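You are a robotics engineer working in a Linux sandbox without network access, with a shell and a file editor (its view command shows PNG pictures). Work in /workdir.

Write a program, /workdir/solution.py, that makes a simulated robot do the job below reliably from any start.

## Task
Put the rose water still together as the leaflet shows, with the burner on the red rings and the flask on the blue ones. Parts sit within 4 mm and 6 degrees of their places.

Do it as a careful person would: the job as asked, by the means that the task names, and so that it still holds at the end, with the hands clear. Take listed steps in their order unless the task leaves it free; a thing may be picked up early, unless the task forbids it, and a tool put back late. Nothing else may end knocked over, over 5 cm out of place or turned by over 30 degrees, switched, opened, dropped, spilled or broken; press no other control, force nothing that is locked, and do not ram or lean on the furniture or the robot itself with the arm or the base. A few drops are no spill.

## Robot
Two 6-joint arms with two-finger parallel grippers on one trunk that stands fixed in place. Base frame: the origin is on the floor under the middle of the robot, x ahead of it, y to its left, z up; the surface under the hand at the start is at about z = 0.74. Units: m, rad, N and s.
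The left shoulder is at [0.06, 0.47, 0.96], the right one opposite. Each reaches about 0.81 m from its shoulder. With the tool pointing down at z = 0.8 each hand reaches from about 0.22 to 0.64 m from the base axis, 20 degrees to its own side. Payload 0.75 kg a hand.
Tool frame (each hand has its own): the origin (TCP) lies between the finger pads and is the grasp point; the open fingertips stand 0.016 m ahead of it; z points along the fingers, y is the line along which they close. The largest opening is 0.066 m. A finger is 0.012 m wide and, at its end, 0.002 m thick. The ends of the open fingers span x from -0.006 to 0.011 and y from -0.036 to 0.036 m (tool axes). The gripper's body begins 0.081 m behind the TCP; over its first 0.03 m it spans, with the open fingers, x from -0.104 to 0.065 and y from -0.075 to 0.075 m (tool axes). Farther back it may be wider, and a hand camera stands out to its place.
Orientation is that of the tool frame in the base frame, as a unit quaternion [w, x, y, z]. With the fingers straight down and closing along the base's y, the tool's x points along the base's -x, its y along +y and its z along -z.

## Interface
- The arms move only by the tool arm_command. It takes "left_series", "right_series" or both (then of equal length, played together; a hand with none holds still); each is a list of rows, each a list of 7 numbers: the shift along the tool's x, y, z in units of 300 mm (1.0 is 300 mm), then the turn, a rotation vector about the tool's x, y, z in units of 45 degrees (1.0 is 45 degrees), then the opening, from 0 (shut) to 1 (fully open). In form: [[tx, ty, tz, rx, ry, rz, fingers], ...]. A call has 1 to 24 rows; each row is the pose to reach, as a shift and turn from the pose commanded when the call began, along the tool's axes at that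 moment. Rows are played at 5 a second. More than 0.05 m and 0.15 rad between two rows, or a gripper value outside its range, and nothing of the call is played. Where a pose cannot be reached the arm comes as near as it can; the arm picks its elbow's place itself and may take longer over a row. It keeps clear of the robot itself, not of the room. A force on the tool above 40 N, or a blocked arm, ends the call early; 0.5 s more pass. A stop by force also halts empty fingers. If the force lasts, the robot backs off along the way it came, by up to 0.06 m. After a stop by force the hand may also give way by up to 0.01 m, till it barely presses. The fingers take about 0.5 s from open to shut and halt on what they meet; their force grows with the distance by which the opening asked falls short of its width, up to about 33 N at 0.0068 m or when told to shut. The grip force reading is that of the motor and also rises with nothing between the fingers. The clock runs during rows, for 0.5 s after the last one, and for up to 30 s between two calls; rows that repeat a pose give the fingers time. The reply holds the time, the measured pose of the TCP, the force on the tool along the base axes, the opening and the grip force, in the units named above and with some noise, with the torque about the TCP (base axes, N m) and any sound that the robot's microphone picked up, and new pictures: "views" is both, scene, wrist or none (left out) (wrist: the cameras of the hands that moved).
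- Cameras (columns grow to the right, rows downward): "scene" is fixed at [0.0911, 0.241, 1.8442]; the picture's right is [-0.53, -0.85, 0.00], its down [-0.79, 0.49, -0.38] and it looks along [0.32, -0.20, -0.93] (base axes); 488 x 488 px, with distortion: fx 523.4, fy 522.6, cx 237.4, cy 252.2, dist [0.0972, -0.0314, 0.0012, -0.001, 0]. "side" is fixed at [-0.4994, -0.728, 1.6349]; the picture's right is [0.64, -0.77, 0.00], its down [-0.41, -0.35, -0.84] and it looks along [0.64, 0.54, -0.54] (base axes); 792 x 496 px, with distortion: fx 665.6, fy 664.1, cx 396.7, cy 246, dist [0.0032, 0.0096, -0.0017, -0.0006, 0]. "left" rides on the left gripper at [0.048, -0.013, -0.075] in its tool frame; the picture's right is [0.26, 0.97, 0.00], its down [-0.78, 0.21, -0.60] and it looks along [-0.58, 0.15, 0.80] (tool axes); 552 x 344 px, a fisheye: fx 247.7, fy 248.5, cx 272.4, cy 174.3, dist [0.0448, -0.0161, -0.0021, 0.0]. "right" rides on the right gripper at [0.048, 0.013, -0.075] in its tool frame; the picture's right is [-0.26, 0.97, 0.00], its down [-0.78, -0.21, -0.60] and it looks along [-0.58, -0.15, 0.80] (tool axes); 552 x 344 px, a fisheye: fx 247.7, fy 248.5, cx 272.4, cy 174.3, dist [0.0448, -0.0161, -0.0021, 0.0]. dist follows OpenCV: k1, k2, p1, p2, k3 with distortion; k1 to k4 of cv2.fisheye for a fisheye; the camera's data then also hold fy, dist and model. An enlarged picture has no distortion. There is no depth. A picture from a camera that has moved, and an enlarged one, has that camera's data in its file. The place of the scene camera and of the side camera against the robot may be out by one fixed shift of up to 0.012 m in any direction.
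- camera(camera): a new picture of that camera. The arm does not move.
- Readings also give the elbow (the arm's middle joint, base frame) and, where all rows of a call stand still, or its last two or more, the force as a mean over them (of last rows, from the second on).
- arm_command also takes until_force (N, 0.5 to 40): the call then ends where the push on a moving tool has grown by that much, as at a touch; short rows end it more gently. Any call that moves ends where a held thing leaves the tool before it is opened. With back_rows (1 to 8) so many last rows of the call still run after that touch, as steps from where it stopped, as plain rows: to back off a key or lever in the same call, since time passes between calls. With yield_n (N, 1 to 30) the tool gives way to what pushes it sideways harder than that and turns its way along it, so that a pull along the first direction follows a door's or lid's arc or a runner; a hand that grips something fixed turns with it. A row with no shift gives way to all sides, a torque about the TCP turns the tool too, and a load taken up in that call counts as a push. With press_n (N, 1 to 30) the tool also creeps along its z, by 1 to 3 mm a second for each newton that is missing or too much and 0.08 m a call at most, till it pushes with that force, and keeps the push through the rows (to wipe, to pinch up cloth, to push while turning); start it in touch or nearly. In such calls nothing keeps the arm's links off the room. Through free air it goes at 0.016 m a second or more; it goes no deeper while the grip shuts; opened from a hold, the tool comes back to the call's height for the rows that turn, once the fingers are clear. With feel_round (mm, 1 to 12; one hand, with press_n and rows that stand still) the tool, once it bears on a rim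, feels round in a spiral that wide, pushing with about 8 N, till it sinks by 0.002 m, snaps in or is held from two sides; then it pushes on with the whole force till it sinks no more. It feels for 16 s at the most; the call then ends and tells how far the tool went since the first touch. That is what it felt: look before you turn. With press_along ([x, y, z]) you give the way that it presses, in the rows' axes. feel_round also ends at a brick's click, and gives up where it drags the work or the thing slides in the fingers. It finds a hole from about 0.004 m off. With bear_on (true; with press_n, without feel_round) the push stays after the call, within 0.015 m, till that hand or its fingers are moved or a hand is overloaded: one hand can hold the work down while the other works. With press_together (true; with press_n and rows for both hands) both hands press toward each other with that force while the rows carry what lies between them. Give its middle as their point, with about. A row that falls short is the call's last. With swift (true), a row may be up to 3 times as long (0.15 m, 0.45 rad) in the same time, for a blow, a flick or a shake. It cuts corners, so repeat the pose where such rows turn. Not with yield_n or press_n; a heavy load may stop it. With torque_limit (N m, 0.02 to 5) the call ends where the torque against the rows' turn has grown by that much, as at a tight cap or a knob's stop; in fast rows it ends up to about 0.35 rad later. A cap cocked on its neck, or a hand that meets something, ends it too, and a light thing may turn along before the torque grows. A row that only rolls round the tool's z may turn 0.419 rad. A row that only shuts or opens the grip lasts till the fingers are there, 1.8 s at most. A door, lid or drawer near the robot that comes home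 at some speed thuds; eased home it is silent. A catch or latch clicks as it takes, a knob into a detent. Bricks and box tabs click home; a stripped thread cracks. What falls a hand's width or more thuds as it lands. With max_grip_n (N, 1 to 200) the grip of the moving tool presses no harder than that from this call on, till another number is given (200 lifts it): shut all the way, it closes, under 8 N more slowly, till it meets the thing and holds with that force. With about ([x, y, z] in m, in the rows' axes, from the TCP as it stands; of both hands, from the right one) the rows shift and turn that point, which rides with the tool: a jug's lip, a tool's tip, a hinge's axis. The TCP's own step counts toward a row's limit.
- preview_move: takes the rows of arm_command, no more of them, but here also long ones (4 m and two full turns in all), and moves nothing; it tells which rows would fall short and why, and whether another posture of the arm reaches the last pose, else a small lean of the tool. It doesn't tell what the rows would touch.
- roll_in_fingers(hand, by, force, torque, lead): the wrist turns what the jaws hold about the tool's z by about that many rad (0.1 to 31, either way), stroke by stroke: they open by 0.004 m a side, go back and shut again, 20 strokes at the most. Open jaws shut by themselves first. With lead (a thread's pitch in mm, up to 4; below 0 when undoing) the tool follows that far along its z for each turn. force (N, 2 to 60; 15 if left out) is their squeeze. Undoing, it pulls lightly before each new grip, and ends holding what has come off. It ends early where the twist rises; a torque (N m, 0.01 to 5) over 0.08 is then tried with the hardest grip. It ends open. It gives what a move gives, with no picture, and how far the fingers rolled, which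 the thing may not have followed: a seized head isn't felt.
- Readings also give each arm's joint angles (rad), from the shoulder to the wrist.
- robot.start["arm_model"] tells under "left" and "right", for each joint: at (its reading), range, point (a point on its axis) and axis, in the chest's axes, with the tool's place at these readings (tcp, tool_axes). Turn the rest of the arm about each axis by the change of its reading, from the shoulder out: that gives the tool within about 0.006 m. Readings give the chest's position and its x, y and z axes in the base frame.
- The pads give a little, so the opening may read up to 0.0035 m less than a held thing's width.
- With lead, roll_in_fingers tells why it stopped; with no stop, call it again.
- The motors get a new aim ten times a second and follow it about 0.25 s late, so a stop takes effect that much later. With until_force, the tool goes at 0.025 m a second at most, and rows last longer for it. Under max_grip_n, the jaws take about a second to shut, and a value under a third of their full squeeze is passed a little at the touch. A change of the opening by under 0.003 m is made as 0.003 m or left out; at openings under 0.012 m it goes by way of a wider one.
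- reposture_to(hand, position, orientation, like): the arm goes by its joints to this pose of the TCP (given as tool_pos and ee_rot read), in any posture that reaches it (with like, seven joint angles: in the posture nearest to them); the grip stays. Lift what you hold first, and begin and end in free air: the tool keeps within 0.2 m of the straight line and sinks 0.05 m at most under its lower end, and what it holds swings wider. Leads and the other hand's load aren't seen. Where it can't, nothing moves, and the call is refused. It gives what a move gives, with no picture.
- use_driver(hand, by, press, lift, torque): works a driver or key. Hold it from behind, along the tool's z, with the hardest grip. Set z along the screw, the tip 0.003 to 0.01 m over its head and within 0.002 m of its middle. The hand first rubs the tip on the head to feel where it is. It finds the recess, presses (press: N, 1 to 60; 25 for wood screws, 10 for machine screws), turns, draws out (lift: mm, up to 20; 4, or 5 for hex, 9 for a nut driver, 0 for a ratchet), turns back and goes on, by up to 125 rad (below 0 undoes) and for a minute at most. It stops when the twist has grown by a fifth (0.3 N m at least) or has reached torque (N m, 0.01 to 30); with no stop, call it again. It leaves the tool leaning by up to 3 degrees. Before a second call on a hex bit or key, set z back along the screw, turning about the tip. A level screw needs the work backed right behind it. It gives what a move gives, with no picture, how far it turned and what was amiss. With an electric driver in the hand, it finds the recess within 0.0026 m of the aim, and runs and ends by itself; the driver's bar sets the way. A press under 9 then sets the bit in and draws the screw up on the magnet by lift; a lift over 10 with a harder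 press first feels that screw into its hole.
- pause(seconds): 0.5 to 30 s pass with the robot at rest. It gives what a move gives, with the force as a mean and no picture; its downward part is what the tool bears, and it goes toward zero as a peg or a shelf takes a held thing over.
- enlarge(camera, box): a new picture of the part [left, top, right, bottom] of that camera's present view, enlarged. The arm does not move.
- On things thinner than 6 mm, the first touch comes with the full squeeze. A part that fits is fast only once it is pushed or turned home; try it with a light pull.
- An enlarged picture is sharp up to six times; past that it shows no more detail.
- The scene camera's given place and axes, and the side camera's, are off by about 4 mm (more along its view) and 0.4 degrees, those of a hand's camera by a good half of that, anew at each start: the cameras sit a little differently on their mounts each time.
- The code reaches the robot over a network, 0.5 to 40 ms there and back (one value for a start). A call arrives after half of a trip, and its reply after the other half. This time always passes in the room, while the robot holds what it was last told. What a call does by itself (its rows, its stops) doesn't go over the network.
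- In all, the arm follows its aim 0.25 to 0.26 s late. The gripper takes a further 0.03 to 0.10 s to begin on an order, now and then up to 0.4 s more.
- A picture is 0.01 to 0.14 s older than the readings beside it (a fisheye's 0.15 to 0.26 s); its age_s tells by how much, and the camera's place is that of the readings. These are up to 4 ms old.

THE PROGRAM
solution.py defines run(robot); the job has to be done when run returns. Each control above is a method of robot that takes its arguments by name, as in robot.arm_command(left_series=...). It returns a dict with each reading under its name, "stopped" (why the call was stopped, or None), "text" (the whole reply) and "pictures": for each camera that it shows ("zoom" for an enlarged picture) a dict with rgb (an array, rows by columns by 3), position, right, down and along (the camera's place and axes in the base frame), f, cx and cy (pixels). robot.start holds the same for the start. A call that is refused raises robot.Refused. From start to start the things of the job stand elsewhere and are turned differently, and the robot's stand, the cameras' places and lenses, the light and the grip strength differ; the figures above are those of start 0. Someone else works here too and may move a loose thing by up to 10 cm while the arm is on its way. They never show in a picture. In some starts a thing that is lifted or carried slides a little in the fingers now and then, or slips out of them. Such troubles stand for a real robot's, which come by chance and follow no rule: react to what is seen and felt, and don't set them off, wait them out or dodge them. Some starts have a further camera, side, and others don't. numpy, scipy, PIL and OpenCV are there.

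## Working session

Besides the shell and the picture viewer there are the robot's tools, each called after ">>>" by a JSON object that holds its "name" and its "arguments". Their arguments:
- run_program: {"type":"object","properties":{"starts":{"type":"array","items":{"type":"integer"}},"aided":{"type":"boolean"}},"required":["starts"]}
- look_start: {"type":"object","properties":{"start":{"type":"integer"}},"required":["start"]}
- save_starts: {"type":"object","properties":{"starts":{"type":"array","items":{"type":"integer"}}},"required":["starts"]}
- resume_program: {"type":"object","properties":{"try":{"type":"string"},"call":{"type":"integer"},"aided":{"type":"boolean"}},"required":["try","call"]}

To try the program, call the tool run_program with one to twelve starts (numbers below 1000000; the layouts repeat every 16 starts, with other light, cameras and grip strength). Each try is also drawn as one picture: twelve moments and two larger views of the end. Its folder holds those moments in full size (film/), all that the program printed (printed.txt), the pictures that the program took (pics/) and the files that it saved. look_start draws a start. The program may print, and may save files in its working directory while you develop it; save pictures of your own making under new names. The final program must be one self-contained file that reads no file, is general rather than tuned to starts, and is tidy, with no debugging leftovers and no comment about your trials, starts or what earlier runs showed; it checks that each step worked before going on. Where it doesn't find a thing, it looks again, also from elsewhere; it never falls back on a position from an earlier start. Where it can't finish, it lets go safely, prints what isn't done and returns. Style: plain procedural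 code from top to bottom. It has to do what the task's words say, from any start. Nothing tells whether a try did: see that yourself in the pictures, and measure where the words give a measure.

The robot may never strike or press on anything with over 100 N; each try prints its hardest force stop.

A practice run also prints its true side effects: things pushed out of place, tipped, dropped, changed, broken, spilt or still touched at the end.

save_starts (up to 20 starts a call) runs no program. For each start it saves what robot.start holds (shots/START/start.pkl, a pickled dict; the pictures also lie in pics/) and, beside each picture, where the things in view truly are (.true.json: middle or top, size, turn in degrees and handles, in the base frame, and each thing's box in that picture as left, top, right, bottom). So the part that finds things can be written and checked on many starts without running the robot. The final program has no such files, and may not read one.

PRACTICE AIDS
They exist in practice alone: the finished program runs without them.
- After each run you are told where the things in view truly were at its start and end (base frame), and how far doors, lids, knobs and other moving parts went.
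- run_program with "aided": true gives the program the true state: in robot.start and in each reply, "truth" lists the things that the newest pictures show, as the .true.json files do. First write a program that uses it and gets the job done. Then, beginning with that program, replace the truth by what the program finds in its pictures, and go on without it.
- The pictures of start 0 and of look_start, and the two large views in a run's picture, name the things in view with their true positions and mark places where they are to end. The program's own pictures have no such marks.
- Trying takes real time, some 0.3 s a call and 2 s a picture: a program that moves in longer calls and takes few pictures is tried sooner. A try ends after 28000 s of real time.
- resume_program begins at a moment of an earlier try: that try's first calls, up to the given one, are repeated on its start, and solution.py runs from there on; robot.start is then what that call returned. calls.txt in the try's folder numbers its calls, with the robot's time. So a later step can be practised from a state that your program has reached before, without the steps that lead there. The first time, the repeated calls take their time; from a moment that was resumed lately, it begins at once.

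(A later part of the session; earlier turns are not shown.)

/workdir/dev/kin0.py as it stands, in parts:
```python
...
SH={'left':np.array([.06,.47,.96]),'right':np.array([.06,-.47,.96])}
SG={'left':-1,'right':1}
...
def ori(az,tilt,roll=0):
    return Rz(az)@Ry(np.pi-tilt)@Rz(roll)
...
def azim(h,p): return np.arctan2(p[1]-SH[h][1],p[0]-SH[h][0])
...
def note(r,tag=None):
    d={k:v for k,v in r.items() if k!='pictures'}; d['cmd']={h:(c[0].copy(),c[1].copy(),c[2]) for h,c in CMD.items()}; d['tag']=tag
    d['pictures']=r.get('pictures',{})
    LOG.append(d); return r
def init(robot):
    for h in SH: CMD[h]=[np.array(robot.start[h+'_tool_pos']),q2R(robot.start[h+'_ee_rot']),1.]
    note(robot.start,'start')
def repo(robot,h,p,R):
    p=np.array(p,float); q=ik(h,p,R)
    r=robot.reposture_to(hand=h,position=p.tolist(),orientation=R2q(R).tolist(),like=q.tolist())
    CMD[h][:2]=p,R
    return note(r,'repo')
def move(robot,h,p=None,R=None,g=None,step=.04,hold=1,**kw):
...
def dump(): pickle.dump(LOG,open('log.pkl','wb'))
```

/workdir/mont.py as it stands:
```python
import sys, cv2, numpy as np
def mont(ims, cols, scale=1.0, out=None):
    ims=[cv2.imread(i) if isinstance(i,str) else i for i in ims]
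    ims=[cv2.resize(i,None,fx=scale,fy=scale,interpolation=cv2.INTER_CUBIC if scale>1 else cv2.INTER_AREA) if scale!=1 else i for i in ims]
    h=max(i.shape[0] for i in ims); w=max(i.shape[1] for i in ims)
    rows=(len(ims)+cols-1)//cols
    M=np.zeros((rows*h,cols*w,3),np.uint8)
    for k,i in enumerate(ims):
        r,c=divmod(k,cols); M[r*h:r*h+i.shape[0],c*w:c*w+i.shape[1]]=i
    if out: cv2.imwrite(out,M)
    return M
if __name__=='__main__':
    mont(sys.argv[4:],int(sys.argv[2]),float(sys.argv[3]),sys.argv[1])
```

```bash
cd /workdir; d=$(ls -d runs/* | tail -1); ls $d; cat $d/printed.txt | cut -c1-420
```

```text
calls.txt
film
film.png
log.pkl
pics
printed.txt
solution.py
/workdir/runs/005_start11 2
still t 1.0 err [0.1 0.1 0. ] rot [ 0.11  0.   -0.  ] dq [ 0  1  1  1  1 -2] F [-3.4, 2.7, -1.9] w 0.0661 
time: 1.0
left_tool_pos: [0.3563, 0.2195, 1.019]
left_ee_rot: [-0.004, 0.0, 1.0, 0.004]
left_force: [-3.4, 2.7, -1.9]
left_mean force: [-2.61, 2.43, -2.4]
left_wrist_torque: [-0.21, -0.15, -0.03]
left_gripper_width: 0.0661
left_grip_force: 0.2
left_joint angles: [0.702, 0.11, 0.0, 1.573, 0.002, 1.471, 0.7]
left_elbow: [0.1299, 0.411, 1.2519]
right_tool_pos: [0.2875, -0.0369, 1.0671]
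right_ee_rot: [-0.004, 0.0, 1.0, -0.007]
right_force: [1.4, 2.2, 1.9]
right_mean force: [0.91, 1.99, 1.69]
right_wrist_torque: [-0.12, 0.13, 0.03]
right_gripper_width: 0.0661
right_grip_force: 0.0
right_joint angles: [1.087, 0.529, 0.0, 0.778, 0.0, 1.85, 1.086]
right_elbow: [0.1541, -0.29, 1.1892]
left joints allow a turn about the tool's z of: [3.665, -2.269]
chest position: [-0.0001, 0.0, 0.96]
chest axes: [[1.0, 0.0, 0.0], [0.0, 1.0, 0.0], [0.0, 0.0, 1.0]]
repo t 2.5 err [ 0.7  2.8 -1.8] rot [0.42 0.64 0.54] dq [-5  3 -1 -2 14  7] F [1.0, -0.8, 4.6] w 0.0661 
time: 2.5
left_tool_pos: [0.4207, 0.1028, 0.9482]
left_ee_rot: [0.222, 0.373, 0.896, -0.094]
left_force: [1.0, -0.8, 4.6]
left_wrist_torque: [0.31, 0.19, -0.04]
left_gripper_width: 0.0661
left_grip_force: 0.2
left_joint angles: [0.794, 0.283, 0.0, 1.653, -0.002, 0.721, 0.007]
left_elbow: [0.1592, 0.3689, 1.232]
right_tool_pos: [0.2875, -0.0369, 1.0671]
right_ee_rot: [-0.004, 0.0, 1.0, -0.007]
right_force: [1.4, 2.4, 1.8]
right_wrist_torque: [-0.08, 0.11, 0.03]
right_gripper_width: 0.0661
right_grip_force: 0.1
right_joint angles: [1.087, 0.529, 0.0, 0.778, 0.0, 1.85, 1.086]
right_elbow: [0.1541, -0.29, 1.1892]
chest position: [-0.0001, 0.0, 0.96]
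chest axes: [[1.0, 0.0, 0.0], [0.0, 1.0, 0.0], [0.0, 0.0, 1.0]]
still t 3.5 err [ 0.3  2.1 -2.8] rot [0.56 0.55 0.32] dq [-3  4 -1 -2 12  2] F [2.3, -0.9, 4.8] w 0.0661 
still t 4.4 err [ 0.3  2.1 -2.8] rot [0.56 0.55 0.32] dq [-3  4 -1 -2 12  2] F [1.3, -0.6, 4.9] w 0.0661 
still t 5.4 err [ 0.3  2.1 -2.8] rot [0.56 0.55 0.32] dq [-3  4 -1 -2 12  2] F [1.7, -0.1, 5.9] w 0.0661 
pause t 8.9 err [ 0.3  2.1 -2.8] rot [0.56 0.55 0.32] dq [-3  4 -1 -2 12  2] F [1.1, -1.3, 4.5] w 0.0661 
ax0  1 [ 0.2  2.4 -3.8] t 9.9 err [-0.8  2.4 -3.8] rot [0.59 0.54 0.22] dq [-1  4  2 -1 11  2] F [-3.4, 3.4, 1.8] w 0.0661 
ax0  2 [ 0.1  2.3 -5. ] t 10.8 err [-1.9  2.3 -5. ] rot [ 0.73  0.72 -0.01] dq [ 0  4  5 -1  9  2] F [-5.2, 3.8, 1.5] w 0.0661 
ax0  3 [ 0.2  2.2 -6.4] t 11.8 err [-2.8  2.2 -6.4] rot [ 0.77  0.82 -0.02] dq [ 2  5  8 -2  8  4] F [-6.9, 7.2, 0.6] w 0.0661 
ax0  4 [ 0.2  2.2 -6.4] t 12.7 err [-3.8  2.2 -6.4] rot [ 0.77  0.82 -0.02] dq [ 4  3 12 -3  7  7] F [-8.5, 6.9, 0.0] w 0.0661 
ax0  6 [ 2.   2.2 -6.7] t 13.6 err [-4.   2.2 -6.7] rot [ 0.82  0.65 -0.03] dq [ 3  2 13 -2  5  2] F [-8.7, 8.7, -1.6] w 0.0661 
ax0  8 [ 3.9  1.6 -6.3] t 14.6 err [-4.1  1.6 -6.3] rot [ 0.85  0.64 -0.13] dq [ 3  3 13 -3  3  2] F [-8.9, 8.2, -2.3] w 0.0661 
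ax0 12 [ 7.8  1.2 -5.2] t 15.5 err [-4.2  1.2 -5.2] rot [ 0.74  0.68 -0.16] dq [ 5  1 10 -5  7  5] F [-8.4, 7.7, -1.4] w 0.0661 
ax0 16 [12.2  1.9 -5. ] t 16.5 err [-3.8  1.9 -5. ] rot [ 0.74  0.68 -0.16] dq [ 2  1 12 -2  5  1] F [-10.6, 7.8, -1.6] w 0.0661 
ax0 14 [12.2  1.9 -5. ] t 17.4 err [-1.8  1.9 -5. ] rot [ 0.74  0.68 -0.16] dq [-1  6  5  0  8 -2] F [-1.5, 1.0, 2.3] w 0.0661 
ax0 12 [12.2  1.9 -5. ] t 18.4 err [ 0.2  1.9 -5. ] rot [ 0.72  0.69 -0.05] dq [-4 10 -2  2 10 -6] F [1.5, -0.7, 3.8] w 0.0661 
ax0 10 [10.7  1.9 -7.2] t 19.3 err [ 0.7  1.9 -7.2] rot [0.89 0.89 0.1 ] dq [-4 14 -4  2 11 -6] F [3.1, -2.6, 3.8] w 0.0661 
ax0  8 [ 9.4  1.3 -8. ] t 20.2 err [ 1.4  1.3 -8. ] rot [ 0.96  0.98 -0.02] dq [-4 19 -8  2 14 -5] F [5.4, -3.8, 3.1] w 0.0661 
ax0  6 [  6.5   1.7 -10.9] t 21.2 err [  0.5   1.7 -10.9] rot [1.16 1.17 0.03] dq [-4 23 -7  2 14 -5] F [6.6, -4.6, 2.7] w 0.0661 
ax0  4 [  4.    1.9 -14.1] t 22.1 err [  0.    1.9 -14.1] rot [ 1.42  1.42 -0.08] dq [-3 28 -4  0 11 -4] F [6.4, -5.4, 1.8] w 0.0661 
ax0  2 [  2.1   2.1 -16.3] t 23.1 err [  0.1   2.1 -16.3] rot [ 1.72  1.57 -0.01] dq [-4 32 -4  0 13 -4] F [7.5, -6.2, 0.6] w 0.0661 
ax0  0 [  0.    2.3 -18.4] t 24.0 err [  0.    2.3 -18.4] rot [1.79 1.81 0.12] dq [-3 36 -5  2 14 -5] F [8.4, -7.9, -0.4] w 0.0661 
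ax1  1 [ -0.5   2.9 -19.7] t 24.9 err [ -0.5   1.9 -19.7] rot [1.94 1.87 0.13] dq [-1 38 -3  1 13 -3] F [8.5, -7.2, -1.7] w 0.0661 
ax1  2 [ -0.5   2.9 -19.7] t 25.9 err [ -0.5   0.9 -19.7] rot [1.94 1.87 0.13] dq [ 0 41 -6  0 14  0] F [8.8, -8.3, 0.3] w 0.0661 
ax1  3 [ -1.6   4.  -21.2] t 26.8 err [ -1.6   1.  -21.2] rot [2.15 2.02 0.03] dq [ 2 43 -4 -2 15  2] F [9.6, -10.2, -1.2] w 0.0661 
ax1  4 [ -2.    4.4 -21.7] t 27.8 err [ -2.    0.4 -21.7] rot [2.15 2.02 0.03] dq [ 4 43 -4 -3 13  5] F [9.5, -10.5, -0.5] w 0.0661 
ax1  6 [ -2.1   6.  -21.4] t 28.7 err [ -2.1  -0.  -21.4] rot [ 2.08  2.05 -0.09] dq [ 3 44 -5 -2 15  3] F [9.8, -10.1, -0.6] w 0.0661 
ax1  8 [ -2.2   7.8 -22. ] t 29.7 err [ -2.2  -0.2 -22. ] rot [ 2.08  2.05 -0.09] dq [ 5 45 -6 -3 13  2] F [10.8, -10.2, -0.5] w 0.0661 
ax1 12 [ -2.2  11.8 -21.6] t 30.6 err [ -2.2  -0.2 -21.6] rot [ 2.03  1.95 -0.08] dq [ 3 44 -4 -3 10  4] F [9.9, -9.8, -0.1] w 0.0661 
ax1 16 [ -2.1  16.1 -21.5] t 31.6 err [ -2.1   0.1 -21.5] rot [ 1.96  2.07 -0.16] dq [ 3 45 -4 -2 11  2] F [9.6, -10.5, 0.1] w 0.0661 
ax1 14 [ -2.1  16.2 -21.5] t 32.5 err [ -2.1   2.2 -21.5] rot [ 1.96  2.07 -0.16] dq [ 0 41  3  1  9 -3] F [7.2, -7.0, -1.6] w 0.0661 
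ax1 12 [ -2.   16.3 -21.5] t 33.4 err [ -2.    4.3 -21.5] rot [2.05 2.06 0.01] dq [-4 36  9  2  7 -7] F [3.6, -2.7, -3.7] w 0.0661 
ax1 10 [ -2.4  14.6 -20.4] t 34.4 err [ -2.4   4.6 -20.4] rot [1.86 1.9  0.  ] dq [-4 32 11  1  5 -6] F [-1.3, 2.3, -4.7] w 0.0661 
ax1  8 [ -1.2  12.  -17.5] t 35.3 err [ -1.2   4.  -17.5] rot [1.69 1.58 0.1 ] dq [-6 28  9  2  3 -7] F [-2.2, 3.1, -5.2] w 0.0661 
ax1  6 [ -1.   10.  -14.9] t 36.3 err [ -1.    4.  -14.9] rot [ 1.37  1.32 -0.07] dq [-5 23  8  3  4 -8] F [-3.5, 4.5, -5.1] w 0.0661 
ax1  4 [ -0.6   6.8 -11.5] t 37.2 err [ -0.6   2.8 -11.5] rot [1.16 1.17 0.03] dq [-3 19  5  2  6 -6] F [-4.9, 6.2, -3.4] w 0.0661 
ax1  2 [ -0.8   5.4 -10.3] t 38.1 err [ -0.8   3.4 -10.3] rot [1.06 0.94 0.01] dq [-4 15  8  1  5 -5] F [-5.0, 7.8, -1.5] w 0.0661 
ax1  0 [-0.5  3.5 -7.9] t 39.1 err [-0.5  3.5 -7.9] rot [0.89 0.89 0.1 ] dq [-5 10  8  2  7 -5] F [-6.0, 7.5, -2.2] w 0.0661 
ax2  1 [-0.5  3.5 -7.9] t 40.0 err [-0.5  3.5 -8.9] rot [0.89 0.89 0.1 ] dq [-5 11  9  2  4 -5] F [-5.9, 7.3, -2.8] w 0.0661 
ax2  2 [-0.7  3.7 -7.8] t 41.0 err [-0.7  3.7 -9.8] rot [0.93 1.   0.08] dq [-5 13  9  2  4 -5] F [-6.9, 8.1, -3.0] w 0.0661 
ax2  3 [-1.   3.5 -7.5] t 41.9 err [ -1.    3.5 -10.5] rot [1.07 0.97 0.05] dq [-3 14  9  2  3 -5] F [-6.0, 7.1, -1.5] w 0.0661 
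ax2  4 [-0.7  3.  -6.1] t 42.9 err [ -0.7   3.  -10.1] rot [1.07 0.97 0.05] dq [-3 15  6  2  5 -5] F [-5.0, 4.5, -2.3] w 0.0661 
ax2  6 [-1.   3.3 -6.1] t 43.8 err [ -1.    3.3 -12.1] rot [1.12 1.07 0.04] dq [-3 17 10  2  3 -5] F [-5.5, 6.9, -2.7] w 0.0661 
ax2  8 [-0.8  2.5 -4.4] t 44.8 err [ -0.8   2.5 -12.4] rot [1.16 1.17 0.03] dq [-3 19  6  2  4 -3] F [-5.6, 6.3, -3.6] w 0.0661 
ax2 12 [-1.1  3.  -3.2] t 45.7 err [ -1.1   3.  -15.2] rot [1.36 1.36 0.08] dq [-3 24  9  2  6 -3] F [-3.6, 3.9, -4.0] w 0.0661 
ax2 16 [-1.4  3.3 -1.7] t 46.6 err [ -1.4   3.3 -17.7] rot [1.55 1.52 0.08] dq [-3 28 10  2  4 -3] F [-2.6, 3.1, -5.1] w 0.0661 
ax2 14 [-1.2  3.  -1.3] t 47.6 err [ -1.2   3.  -15.3] rot [1.55 1.52 0.08] dq [-3 26  4  2 10 -3] F [-2.7, 3.3, -3.1] w 0.0661 
ax2 12 [-1.1  3.  -1.3] t 48.5 err [ -1.1   3.  -13.3] rot [1.55 1.52 0.08] dq [-3 24  0  2 16 -3] F [-2.4, 1.5, -1.5] w 0.0661 
ax2 10 [-0.5  2.4 -0.8] t 49.5 err [ -0.5   2.4 -10.8] rot [1.36 1.36 0.08] dq [-3 21 -4  2 19 -3] F [-0.2, 0.9, 0.2] w 0.0661 
ax2  8 [ 0.5  1.4 -0.2] t 50.4 err [ 0.5  1.4 -8.2] rot [1.07 0.97 0.05] dq [-3 19 -8  2 16 -3] F [2.4, -2.9, 2.5] w 0.0661 
ax2  6 [ 0.3  1.1 -1.3] t 51.4 err [ 0.3  1.1 -7.3] rot [0.89 0.89 0.1 ] dq [-3 17 -6  2 13 -3] F [4.1, -3.2, 3.6] w 0.0661 
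ax2  4 [ 0.5  1.  -1.8] t 52.3 err [ 0.5  1.  -5.8] rot [0.85 0.79 0.11] dq [-3 15 -8  2 14 -3] F [3.8, -2.5, 3.5] w 0.0661 
ax2  2 [ 1.   0.9 -2.4] t 53.2 err [ 1.   0.9 -4.4] rot [0.66 0.63 0.1 ] dq [-3 13 -9  2 15 -3] F [2.7, -1.3, 3.8] w 0.0661 
ax2  0 [ 0.7  1.  -3.1] t 54.2 err [ 0.7  1.  -3.1] rot [0.66 0.63 0.1 ] dq [-3 10 -8  2 16 -3] F [1.6, -1.0, 4.2] w 0.0661 
real 34.23386073112488
{'stopped': None, 'text': 'left hand would fall short: row 1 (row 1: joint 2 at its end (1 is at the shoulder); short by 0.003 m and 0.0 rad; another posture of the arm reaches the last pose)', 'left hand would fall short': 'row 1 (row 1: joint 2 at its end (1 is at the shoulder); short by 0.003 m and 0.0 rad; another posture of the arm reaches the last pose)', 'pictures': {}}
taken ['stopped', 'text', 'taken', 'pictures']
real 0.8615963459014893
2.38 times; it has an f, cx and cy of its own {'position': array([0.3594, 0.1479, 0.9911]), 'right': array([ 0.5325,  0.8379, -0.1206]), 'down': array([ 0.4327, -0.1469,  0.8895]), 'along': array([ 0.7275, -0.5258, -0.4408]), 'f': 588.8, 'cx': 191.3, 'cy': 197.4, 'age_s': 0.24, 'rgb': (552, 552, 3)}
real 0.4694173336029053
1.23 times; it has an f, cx and cy of its own {'position': array([0.3594, 0.1479, 0.9911]), 'right': array([ 0.5325,  0.8379, -0.1206]), 'down': array([ 0.4327, -0.1469,  0.8895]), 'along': array([ 0.7275, -0.5258, -0.4408]), 'f': 305.3, 'cx': 654.5, 'cy': 654.5, 'age_s': 0.246, 'rgb': (552, 552, 3)}
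real 0.47800755500793457
0.52 times; it has an f, cx and cy of its own {'position': array([0.3594, 0.1479, 0.9911]), 'right': array([ 0.5325,  0.8379, -0.1206]), 'down': array([ 0.4327, -0.1469,  0.8895]), 'along': array([ 0.7275, -0.5258, -0.4408]), 'f': 128.7, 'cx': 275.8, 'cy': 275.8, 'age_s': 0.23, 'rgb': (552, 552, 3)}
real 0.47986793518066406
2.47 times; it has an f, cx and cy of its own {'position': array([ 0.588 , -0.0391,  1.8341]), 'right': array([0.5029, 0.8644, 0.    ]), 'down': array([ 0.8347, -0.4856, -0.2598]), 'along': array([-0.2246,  0.1306, -0.9657]), 'f': 1081.4, 'cx': 334.2, 'cy': 554.8, 'age_s': 0.057, 'rgb': (488, 488, 3)}
real 0.3544349670410156
```

```bash
cd /workdir; cat >> dev/kin0.py <<'EOF'
def proj(c,P):
    P=np.atleast_2d(P)-c['position']; x=P@c['right']; y=P@c['down']; z=P@c['along']
    m=c.get('model')
    if m=='fisheye':
        r=np.hypot(x,y)+1e-12; t=np.arctan2(r,z); k=c['dist']; d=t*(1+k[0]*t**2+k[1]*t**4+k[2]*t**6+k[3]*t**8)/r; x,y=x*d,y*d
    else:
        x,y=x/z,y/z
        if m:
            k=c['dist']; r2=x*x+y*y; g=1+k[0]*r2+k[1]*r2**2+k[4]*r2**3
            x,y=x*g+2*k[2]*x*y+k[3]*(r2+2*x*x),y*g+k[2]*(r2+2*y*y)+2*k[3]*x*y
    return np.c_[c['cx']+c['f']*x,c['cy']+c.get('fy',c['f'])*y]
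def zoom(robot,name,c,P,rad,tag=None,minhalf=0):
    u=proj(c,P)[0]; s=max(minhalf,c['f']*rad/np.linalg.norm(np.array(P)-c['position'])); H,W=c['rgb'].shape[:2]
    if not(0<u[0]<W and 0<u[1]<H): return None
    u=np.clip(u,s,[W-s,H-s])
    try: return note(robot.enlarge(camera=name,box=[int(round(x)) for x in (u[0]-s,u[1]-s,u[0]+s,u[1]+s)]),tag)
    except robot.Refused as e: print(e)
def park(robot):
    for h in SH:
        p=np.array([.04,-.22*SG[h],.98]); repo(robot,h,p,ori(azim(h,p),0))
EOF
cat > dev/e2.py <<'EOF'
def run(robot):
    init(robot); park(robot)
    r=note(robot.camera(camera='scene'),'scene'); sc=r['pictures']['scene']
    tr=r['truth']; open('truth.txt','w').write(repr(tr))
    if isinstance(tr,dict): tr=tr.get('things') or tr['scene']
    if isinstance(tr,dict): tr=tr['things']
    T={t['name']:t for t in tr if 'board' not in t['name']}
    sd=note(robot.camera(camera='side'),'side')['pictures']['side']
    for n,t in T.items():
        zoom(robot,'scene',sc,t['centre'],max(t['size'])*.6+.02,'scene:'+n,35)
        zoom(robot,'side',sd,t['centre'],max(t['size'])*.6+.02,'side:'+n,55)
    b=np.array(T['still base']['centre'])
    for h in SH:
        p=np.array([b[0],b[1],.92]); R=ori(SG[h]*1.45,.7)
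        repo(robot,h,p,R); p[2]=.82; r=move(robot,h,p,hold=2,views='wrist'); c=r['pictures'][h]
        for n,t in T.items():
            if t['centre'][1]*SG[h]>0 and n!='still base': zoom(robot,h,c,t['centre'],max(t['size'])*.6+.03,h+':'+n,50)
        p[2]=.98; move(robot,h,p); park(robot)
    dump()
EOF
cat dev/kin0.py dev/e2.py > solution.py
```

```text
(no output)
```

>>> {"name": "run_program", "arguments": {"starts": [11,3], "aided": true}}

```text
start 11: the program ran to its end; ended at 22 s after 58 calls; force stops 0; side effects: none; picture: runs/006_start11/film.png
truly, at the start (base frame, m): still base middle [0.454, 0.044, 0.751], turned -93.0 degrees; spirit burner middle [0.333, 0.268, 0.767], turned -89.0 degrees; wick holder middle [0.53, 0.332, 0.765], turned -64.0 degrees; stove ring middle [0.343, 0.459, 0.783], turned -58.0 degrees; copper boiler middle [0.601, 0.438, 0.778], turned 10.0 degrees; brass column middle [0.411, 0.357, 0.776], turned -89.0 degrees; petal basket middle [0.428, 0.268, 0.777], turned -89.0 degrees; onion dome middle [0.509, 0.271, 0.779], turned 1.0 degrees; blue flask middle [0.326, -0.16, 0.775], turned 85.0 degrees; small funnel middle [0.335, -0.066, 0.757], turned -6.0 degrees; tripod middle [0.46, -0.378, 0.795], turned 164.0 degrees; cooling bucket middle [0.411, -0.17, 0.785], turned -88.0 degrees; cooling coil middle [0.403, -0.27, 0.803], turned -88.0 degrees; swan neck pipe middle [0.519, -0.216, 0.797], turned -88.0 degrees; thermometer middle [0.552, -0.373, 0.764], turned -80.0 degrees; boiler board middle [0.436, 0.363, 0.752], turned -89.0 degrees
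truly, at the end (base frame, m): still base middle [0.454, 0.044, 0.751], turned -93.0 degrees; spirit burner middle [0.333, 0.268, 0.767], turned -89.0 degrees; wick holder middle [0.53, 0.332, 0.765], turned -64.0 degrees; stove ring middle [0.343, 0.459, 0.783], turned -58.0 degrees; copper boiler middle [0.601, 0.438, 0.778], turned 10.0 degrees; brass column middle [0.411, 0.357, 0.776], turned -89.0 degrees; petal basket middle [0.428, 0.268, 0.777], turned -89.0 degrees; onion dome middle [0.509, 0.271, 0.779], turned 1.0 degrees; blue flask middle [0.326, -0.16, 0.775], turned 85.0 degrees; small funnel middle [0.335, -0.066, 0.757], turned -6.0 degrees; tripod middle [0.46, -0.378, 0.795], turned 164.0 degrees; cooling bucket middle [0.411, -0.17, 0.785], turned -88.0 degrees; cooling coil middle [0.403, -0.27, 0.803], turned -88.0 degrees; swan neck pipe middle [0.519, -0.216, 0.797], turned -88.0 degrees; thermometer middle [0.552, -0.373, 0.764], turned -80.0 degrees; cooler board middle [0.408, -0.262, 0.771], turned -88.0 degrees

start 3: the program crashed; ended at 13 s after 46 calls; force stops 0; side effects: none; picture: runs/006_start3/film.png
truly, at the start (base frame, m): still base middle [0.539, 0.042, 0.751], turned -91.0 degrees; spirit burner middle [0.384, 0.254, 0.767], turned -91.0 degrees; wick holder middle [0.33, 0.247, 0.755], turned -7.0 degrees; stove ring middle [0.402, 0.466, 0.783], turned -151.0 degrees; copper boiler middle [0.559, 0.476, 0.782], turned 140.0 degrees; brass column middle [0.574, 0.361, 0.776], turned 6.0 degrees; petal basket middle [0.462, 0.321, 0.777], turned -174.0 degrees; onion dome middle [0.579, 0.277, 0.779], turned -91.0 degrees; blue flask middle [0.361, -0.155, 0.775], turned -11.0 degrees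; small funnel middle [0.335, -0.237, 0.757], turned 133.0 degrees; tripod middle [0.476, -0.278, 0.795], turned -10.0 degrees; cooling bucket middle [0.366, -0.058, 0.775], turned -148.0 degrees; cooling coil middle [0.384, -0.476, 0.771], turned 1.0 degrees; swan neck pipe middle [0.6, -0.219, 0.797], turned -90.0 degrees; thermometer middle [0.706, -0.314, 0.755], turned 33.0 degrees; boiler board middle [0.491, 0.344, 0.752], turned -91.0 degrees
truly, at the end (base frame, m): still base middle [0.481, 0.04, 0.751], turned -93.0 degrees; spirit burner middle [0.384, 0.254, 0.767], turned -91.0 degrees; wick holder middle [0.33, 0.247, 0.755], turned -7.0 degrees; stove ring middle [0.402, 0.466, 0.783], turned -151.0 degrees; copper boiler middle [0.559, 0.476, 0.782], turned 140.0 degrees; brass column middle [0.574, 0.361, 0.776], turned 6.0 degrees; petal basket middle [0.462, 0.321, 0.777], turned -174.0 degrees; onion dome middle [0.579, 0.277, 0.779], turned -91.0 degrees; blue flask middle [0.361, -0.155, 0.775], turned -11.0 degrees; small funnel middle [0.335, -0.237, 0.757], turned 133.0 degrees; tripod middle [0.476, -0.278, 0.795], turned -10.0 degrees; cooling bucket middle [0.366, -0.058, 0.775], turned -148.0 degrees; cooling coil middle [0.384, -0.476, 0.771], turned 1.0 degrees; swan neck pipe middle [0.6, -0.219, 0.797], turned -90.0 degrees; thermometer middle [0.706, -0.314, 0.755], turned 33.0 degrees
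Traceback (most recent call last):
  File "solution.py", line 96, in run
    repo(robot,h,p,R); p[2]=.82; r=move(robot,h,p,hold=2,views='wrist'); c=r['pictures'][h]
    ~~~~^^^^^^^^^^^^^
  File "solution.py", line 43, in repo
    r=robot.reposture_to(hand=h,position=p.tolist(),orientation=R2q(R).tolist(),like=q.tolist())
                                                                                     ^^^^^^^^
AttributeError: 'NoneType' object has no attribute 'tolist'
```

```bash
cd /workdir; ls runs; d=$(ls -d runs/* | tail -1); head -c 500 $d/truth.txt; df -h . | tail -1; du -sh $d; ls -l --time-style=full-iso runs/*/log.pkl runs/*/solution.py | tail -8
```

```text
002_start0
003_start1
005_start11
006_start11
006_start3
[{'name': 'still base', 'centre': [0.539, 0.042, 0.751], 'size': [0.256, 0.124, 0.022], 'yaw': -91.0, 'tilt': 0, 'foot_top_z': [0.74, 0.762]}, {'name': 'spirit burner', 'centre': [0.384, 0.254, 0.767], 'size': [0.048, 0.048, 0.034], 'yaw': -91.0, 'tilt': 0, 'foot_top_z': [0.75, 0.784]}, {'name': 'wick holder', 'centre': [0.33, 0.247, 0.755], 'size': [0.02, 0.02, 0.031], 'yaw': -7.0, 'tilt': 0, 'foot_top_z': [0.74, 0.771]}, {'name': 'stove ring', 'centre': [0.402, 0.466, 0.783], 'size': [0.082, 0/dev/vda        252G  1.6G   80G   2% /
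23M	runs/006_start3
-rw-r--r-- 1 agent agent      500 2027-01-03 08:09:52.435687015 +0000 runs/002_start0/solution.py
-rw-r--r-- 1 agent agent      256 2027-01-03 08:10:21.510357119 +0000 runs/003_start1/solution.py
-rw-r--r-- 1 agent agent  3154645 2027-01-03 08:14:05.311625381 +0000 runs/005_start11/log.pkl
-rw-r--r-- 1 agent agent     4830 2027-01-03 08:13:27.856814617 +0000 runs/005_start11/solution.py
-rw-r--r-- 1 agent agent 47536901 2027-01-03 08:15:29.819629421 +0000 runs/006_start11/log.pkl
-rw-r--r-- 1 agent agent     5283 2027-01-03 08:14:52.102966333 +0000 runs/006_start11/solution.py
-rw-r--r-- 1 agent agent     5283 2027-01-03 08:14:52.881859174 +0000 runs/006_start3/solution.py
```

```bash
cd /workdir; cat > dev/lg.py <<'EOF'
import sys,pickle,cv2,numpy as np
sys.path.insert(0,'/workdir')
from mont import mont
def load(d): return pickle.load(open(d+'/log.pkl','rb'))
def pics(L,pre):
    return [(e['tag'],p) for e in L if e['tag'] and e['tag'].startswith(pre) for p in e['pictures'].values()]
def bgr(p): return np.ascontiguousarray(p['rgb'][:,:,::-1])
EOF
python3 - <<'EOF'
import sys; sys.path.insert(0,'dev')
from lg import *
L=load('runs/006_start11')
mont([bgr(p) for t,p in pics(L,'side:')],4,0.6,'v/a.png')
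mont([bgr(p) for t,p in pics(L,'scene')],4,0.9,'v/b.png')
mont([bgr(p) for t,p in pics(L,'move')+pics(L,'left:')+pics(L,'right:')],4,0.85,'v/c.png')
EOF
```

```text
(no output)
```

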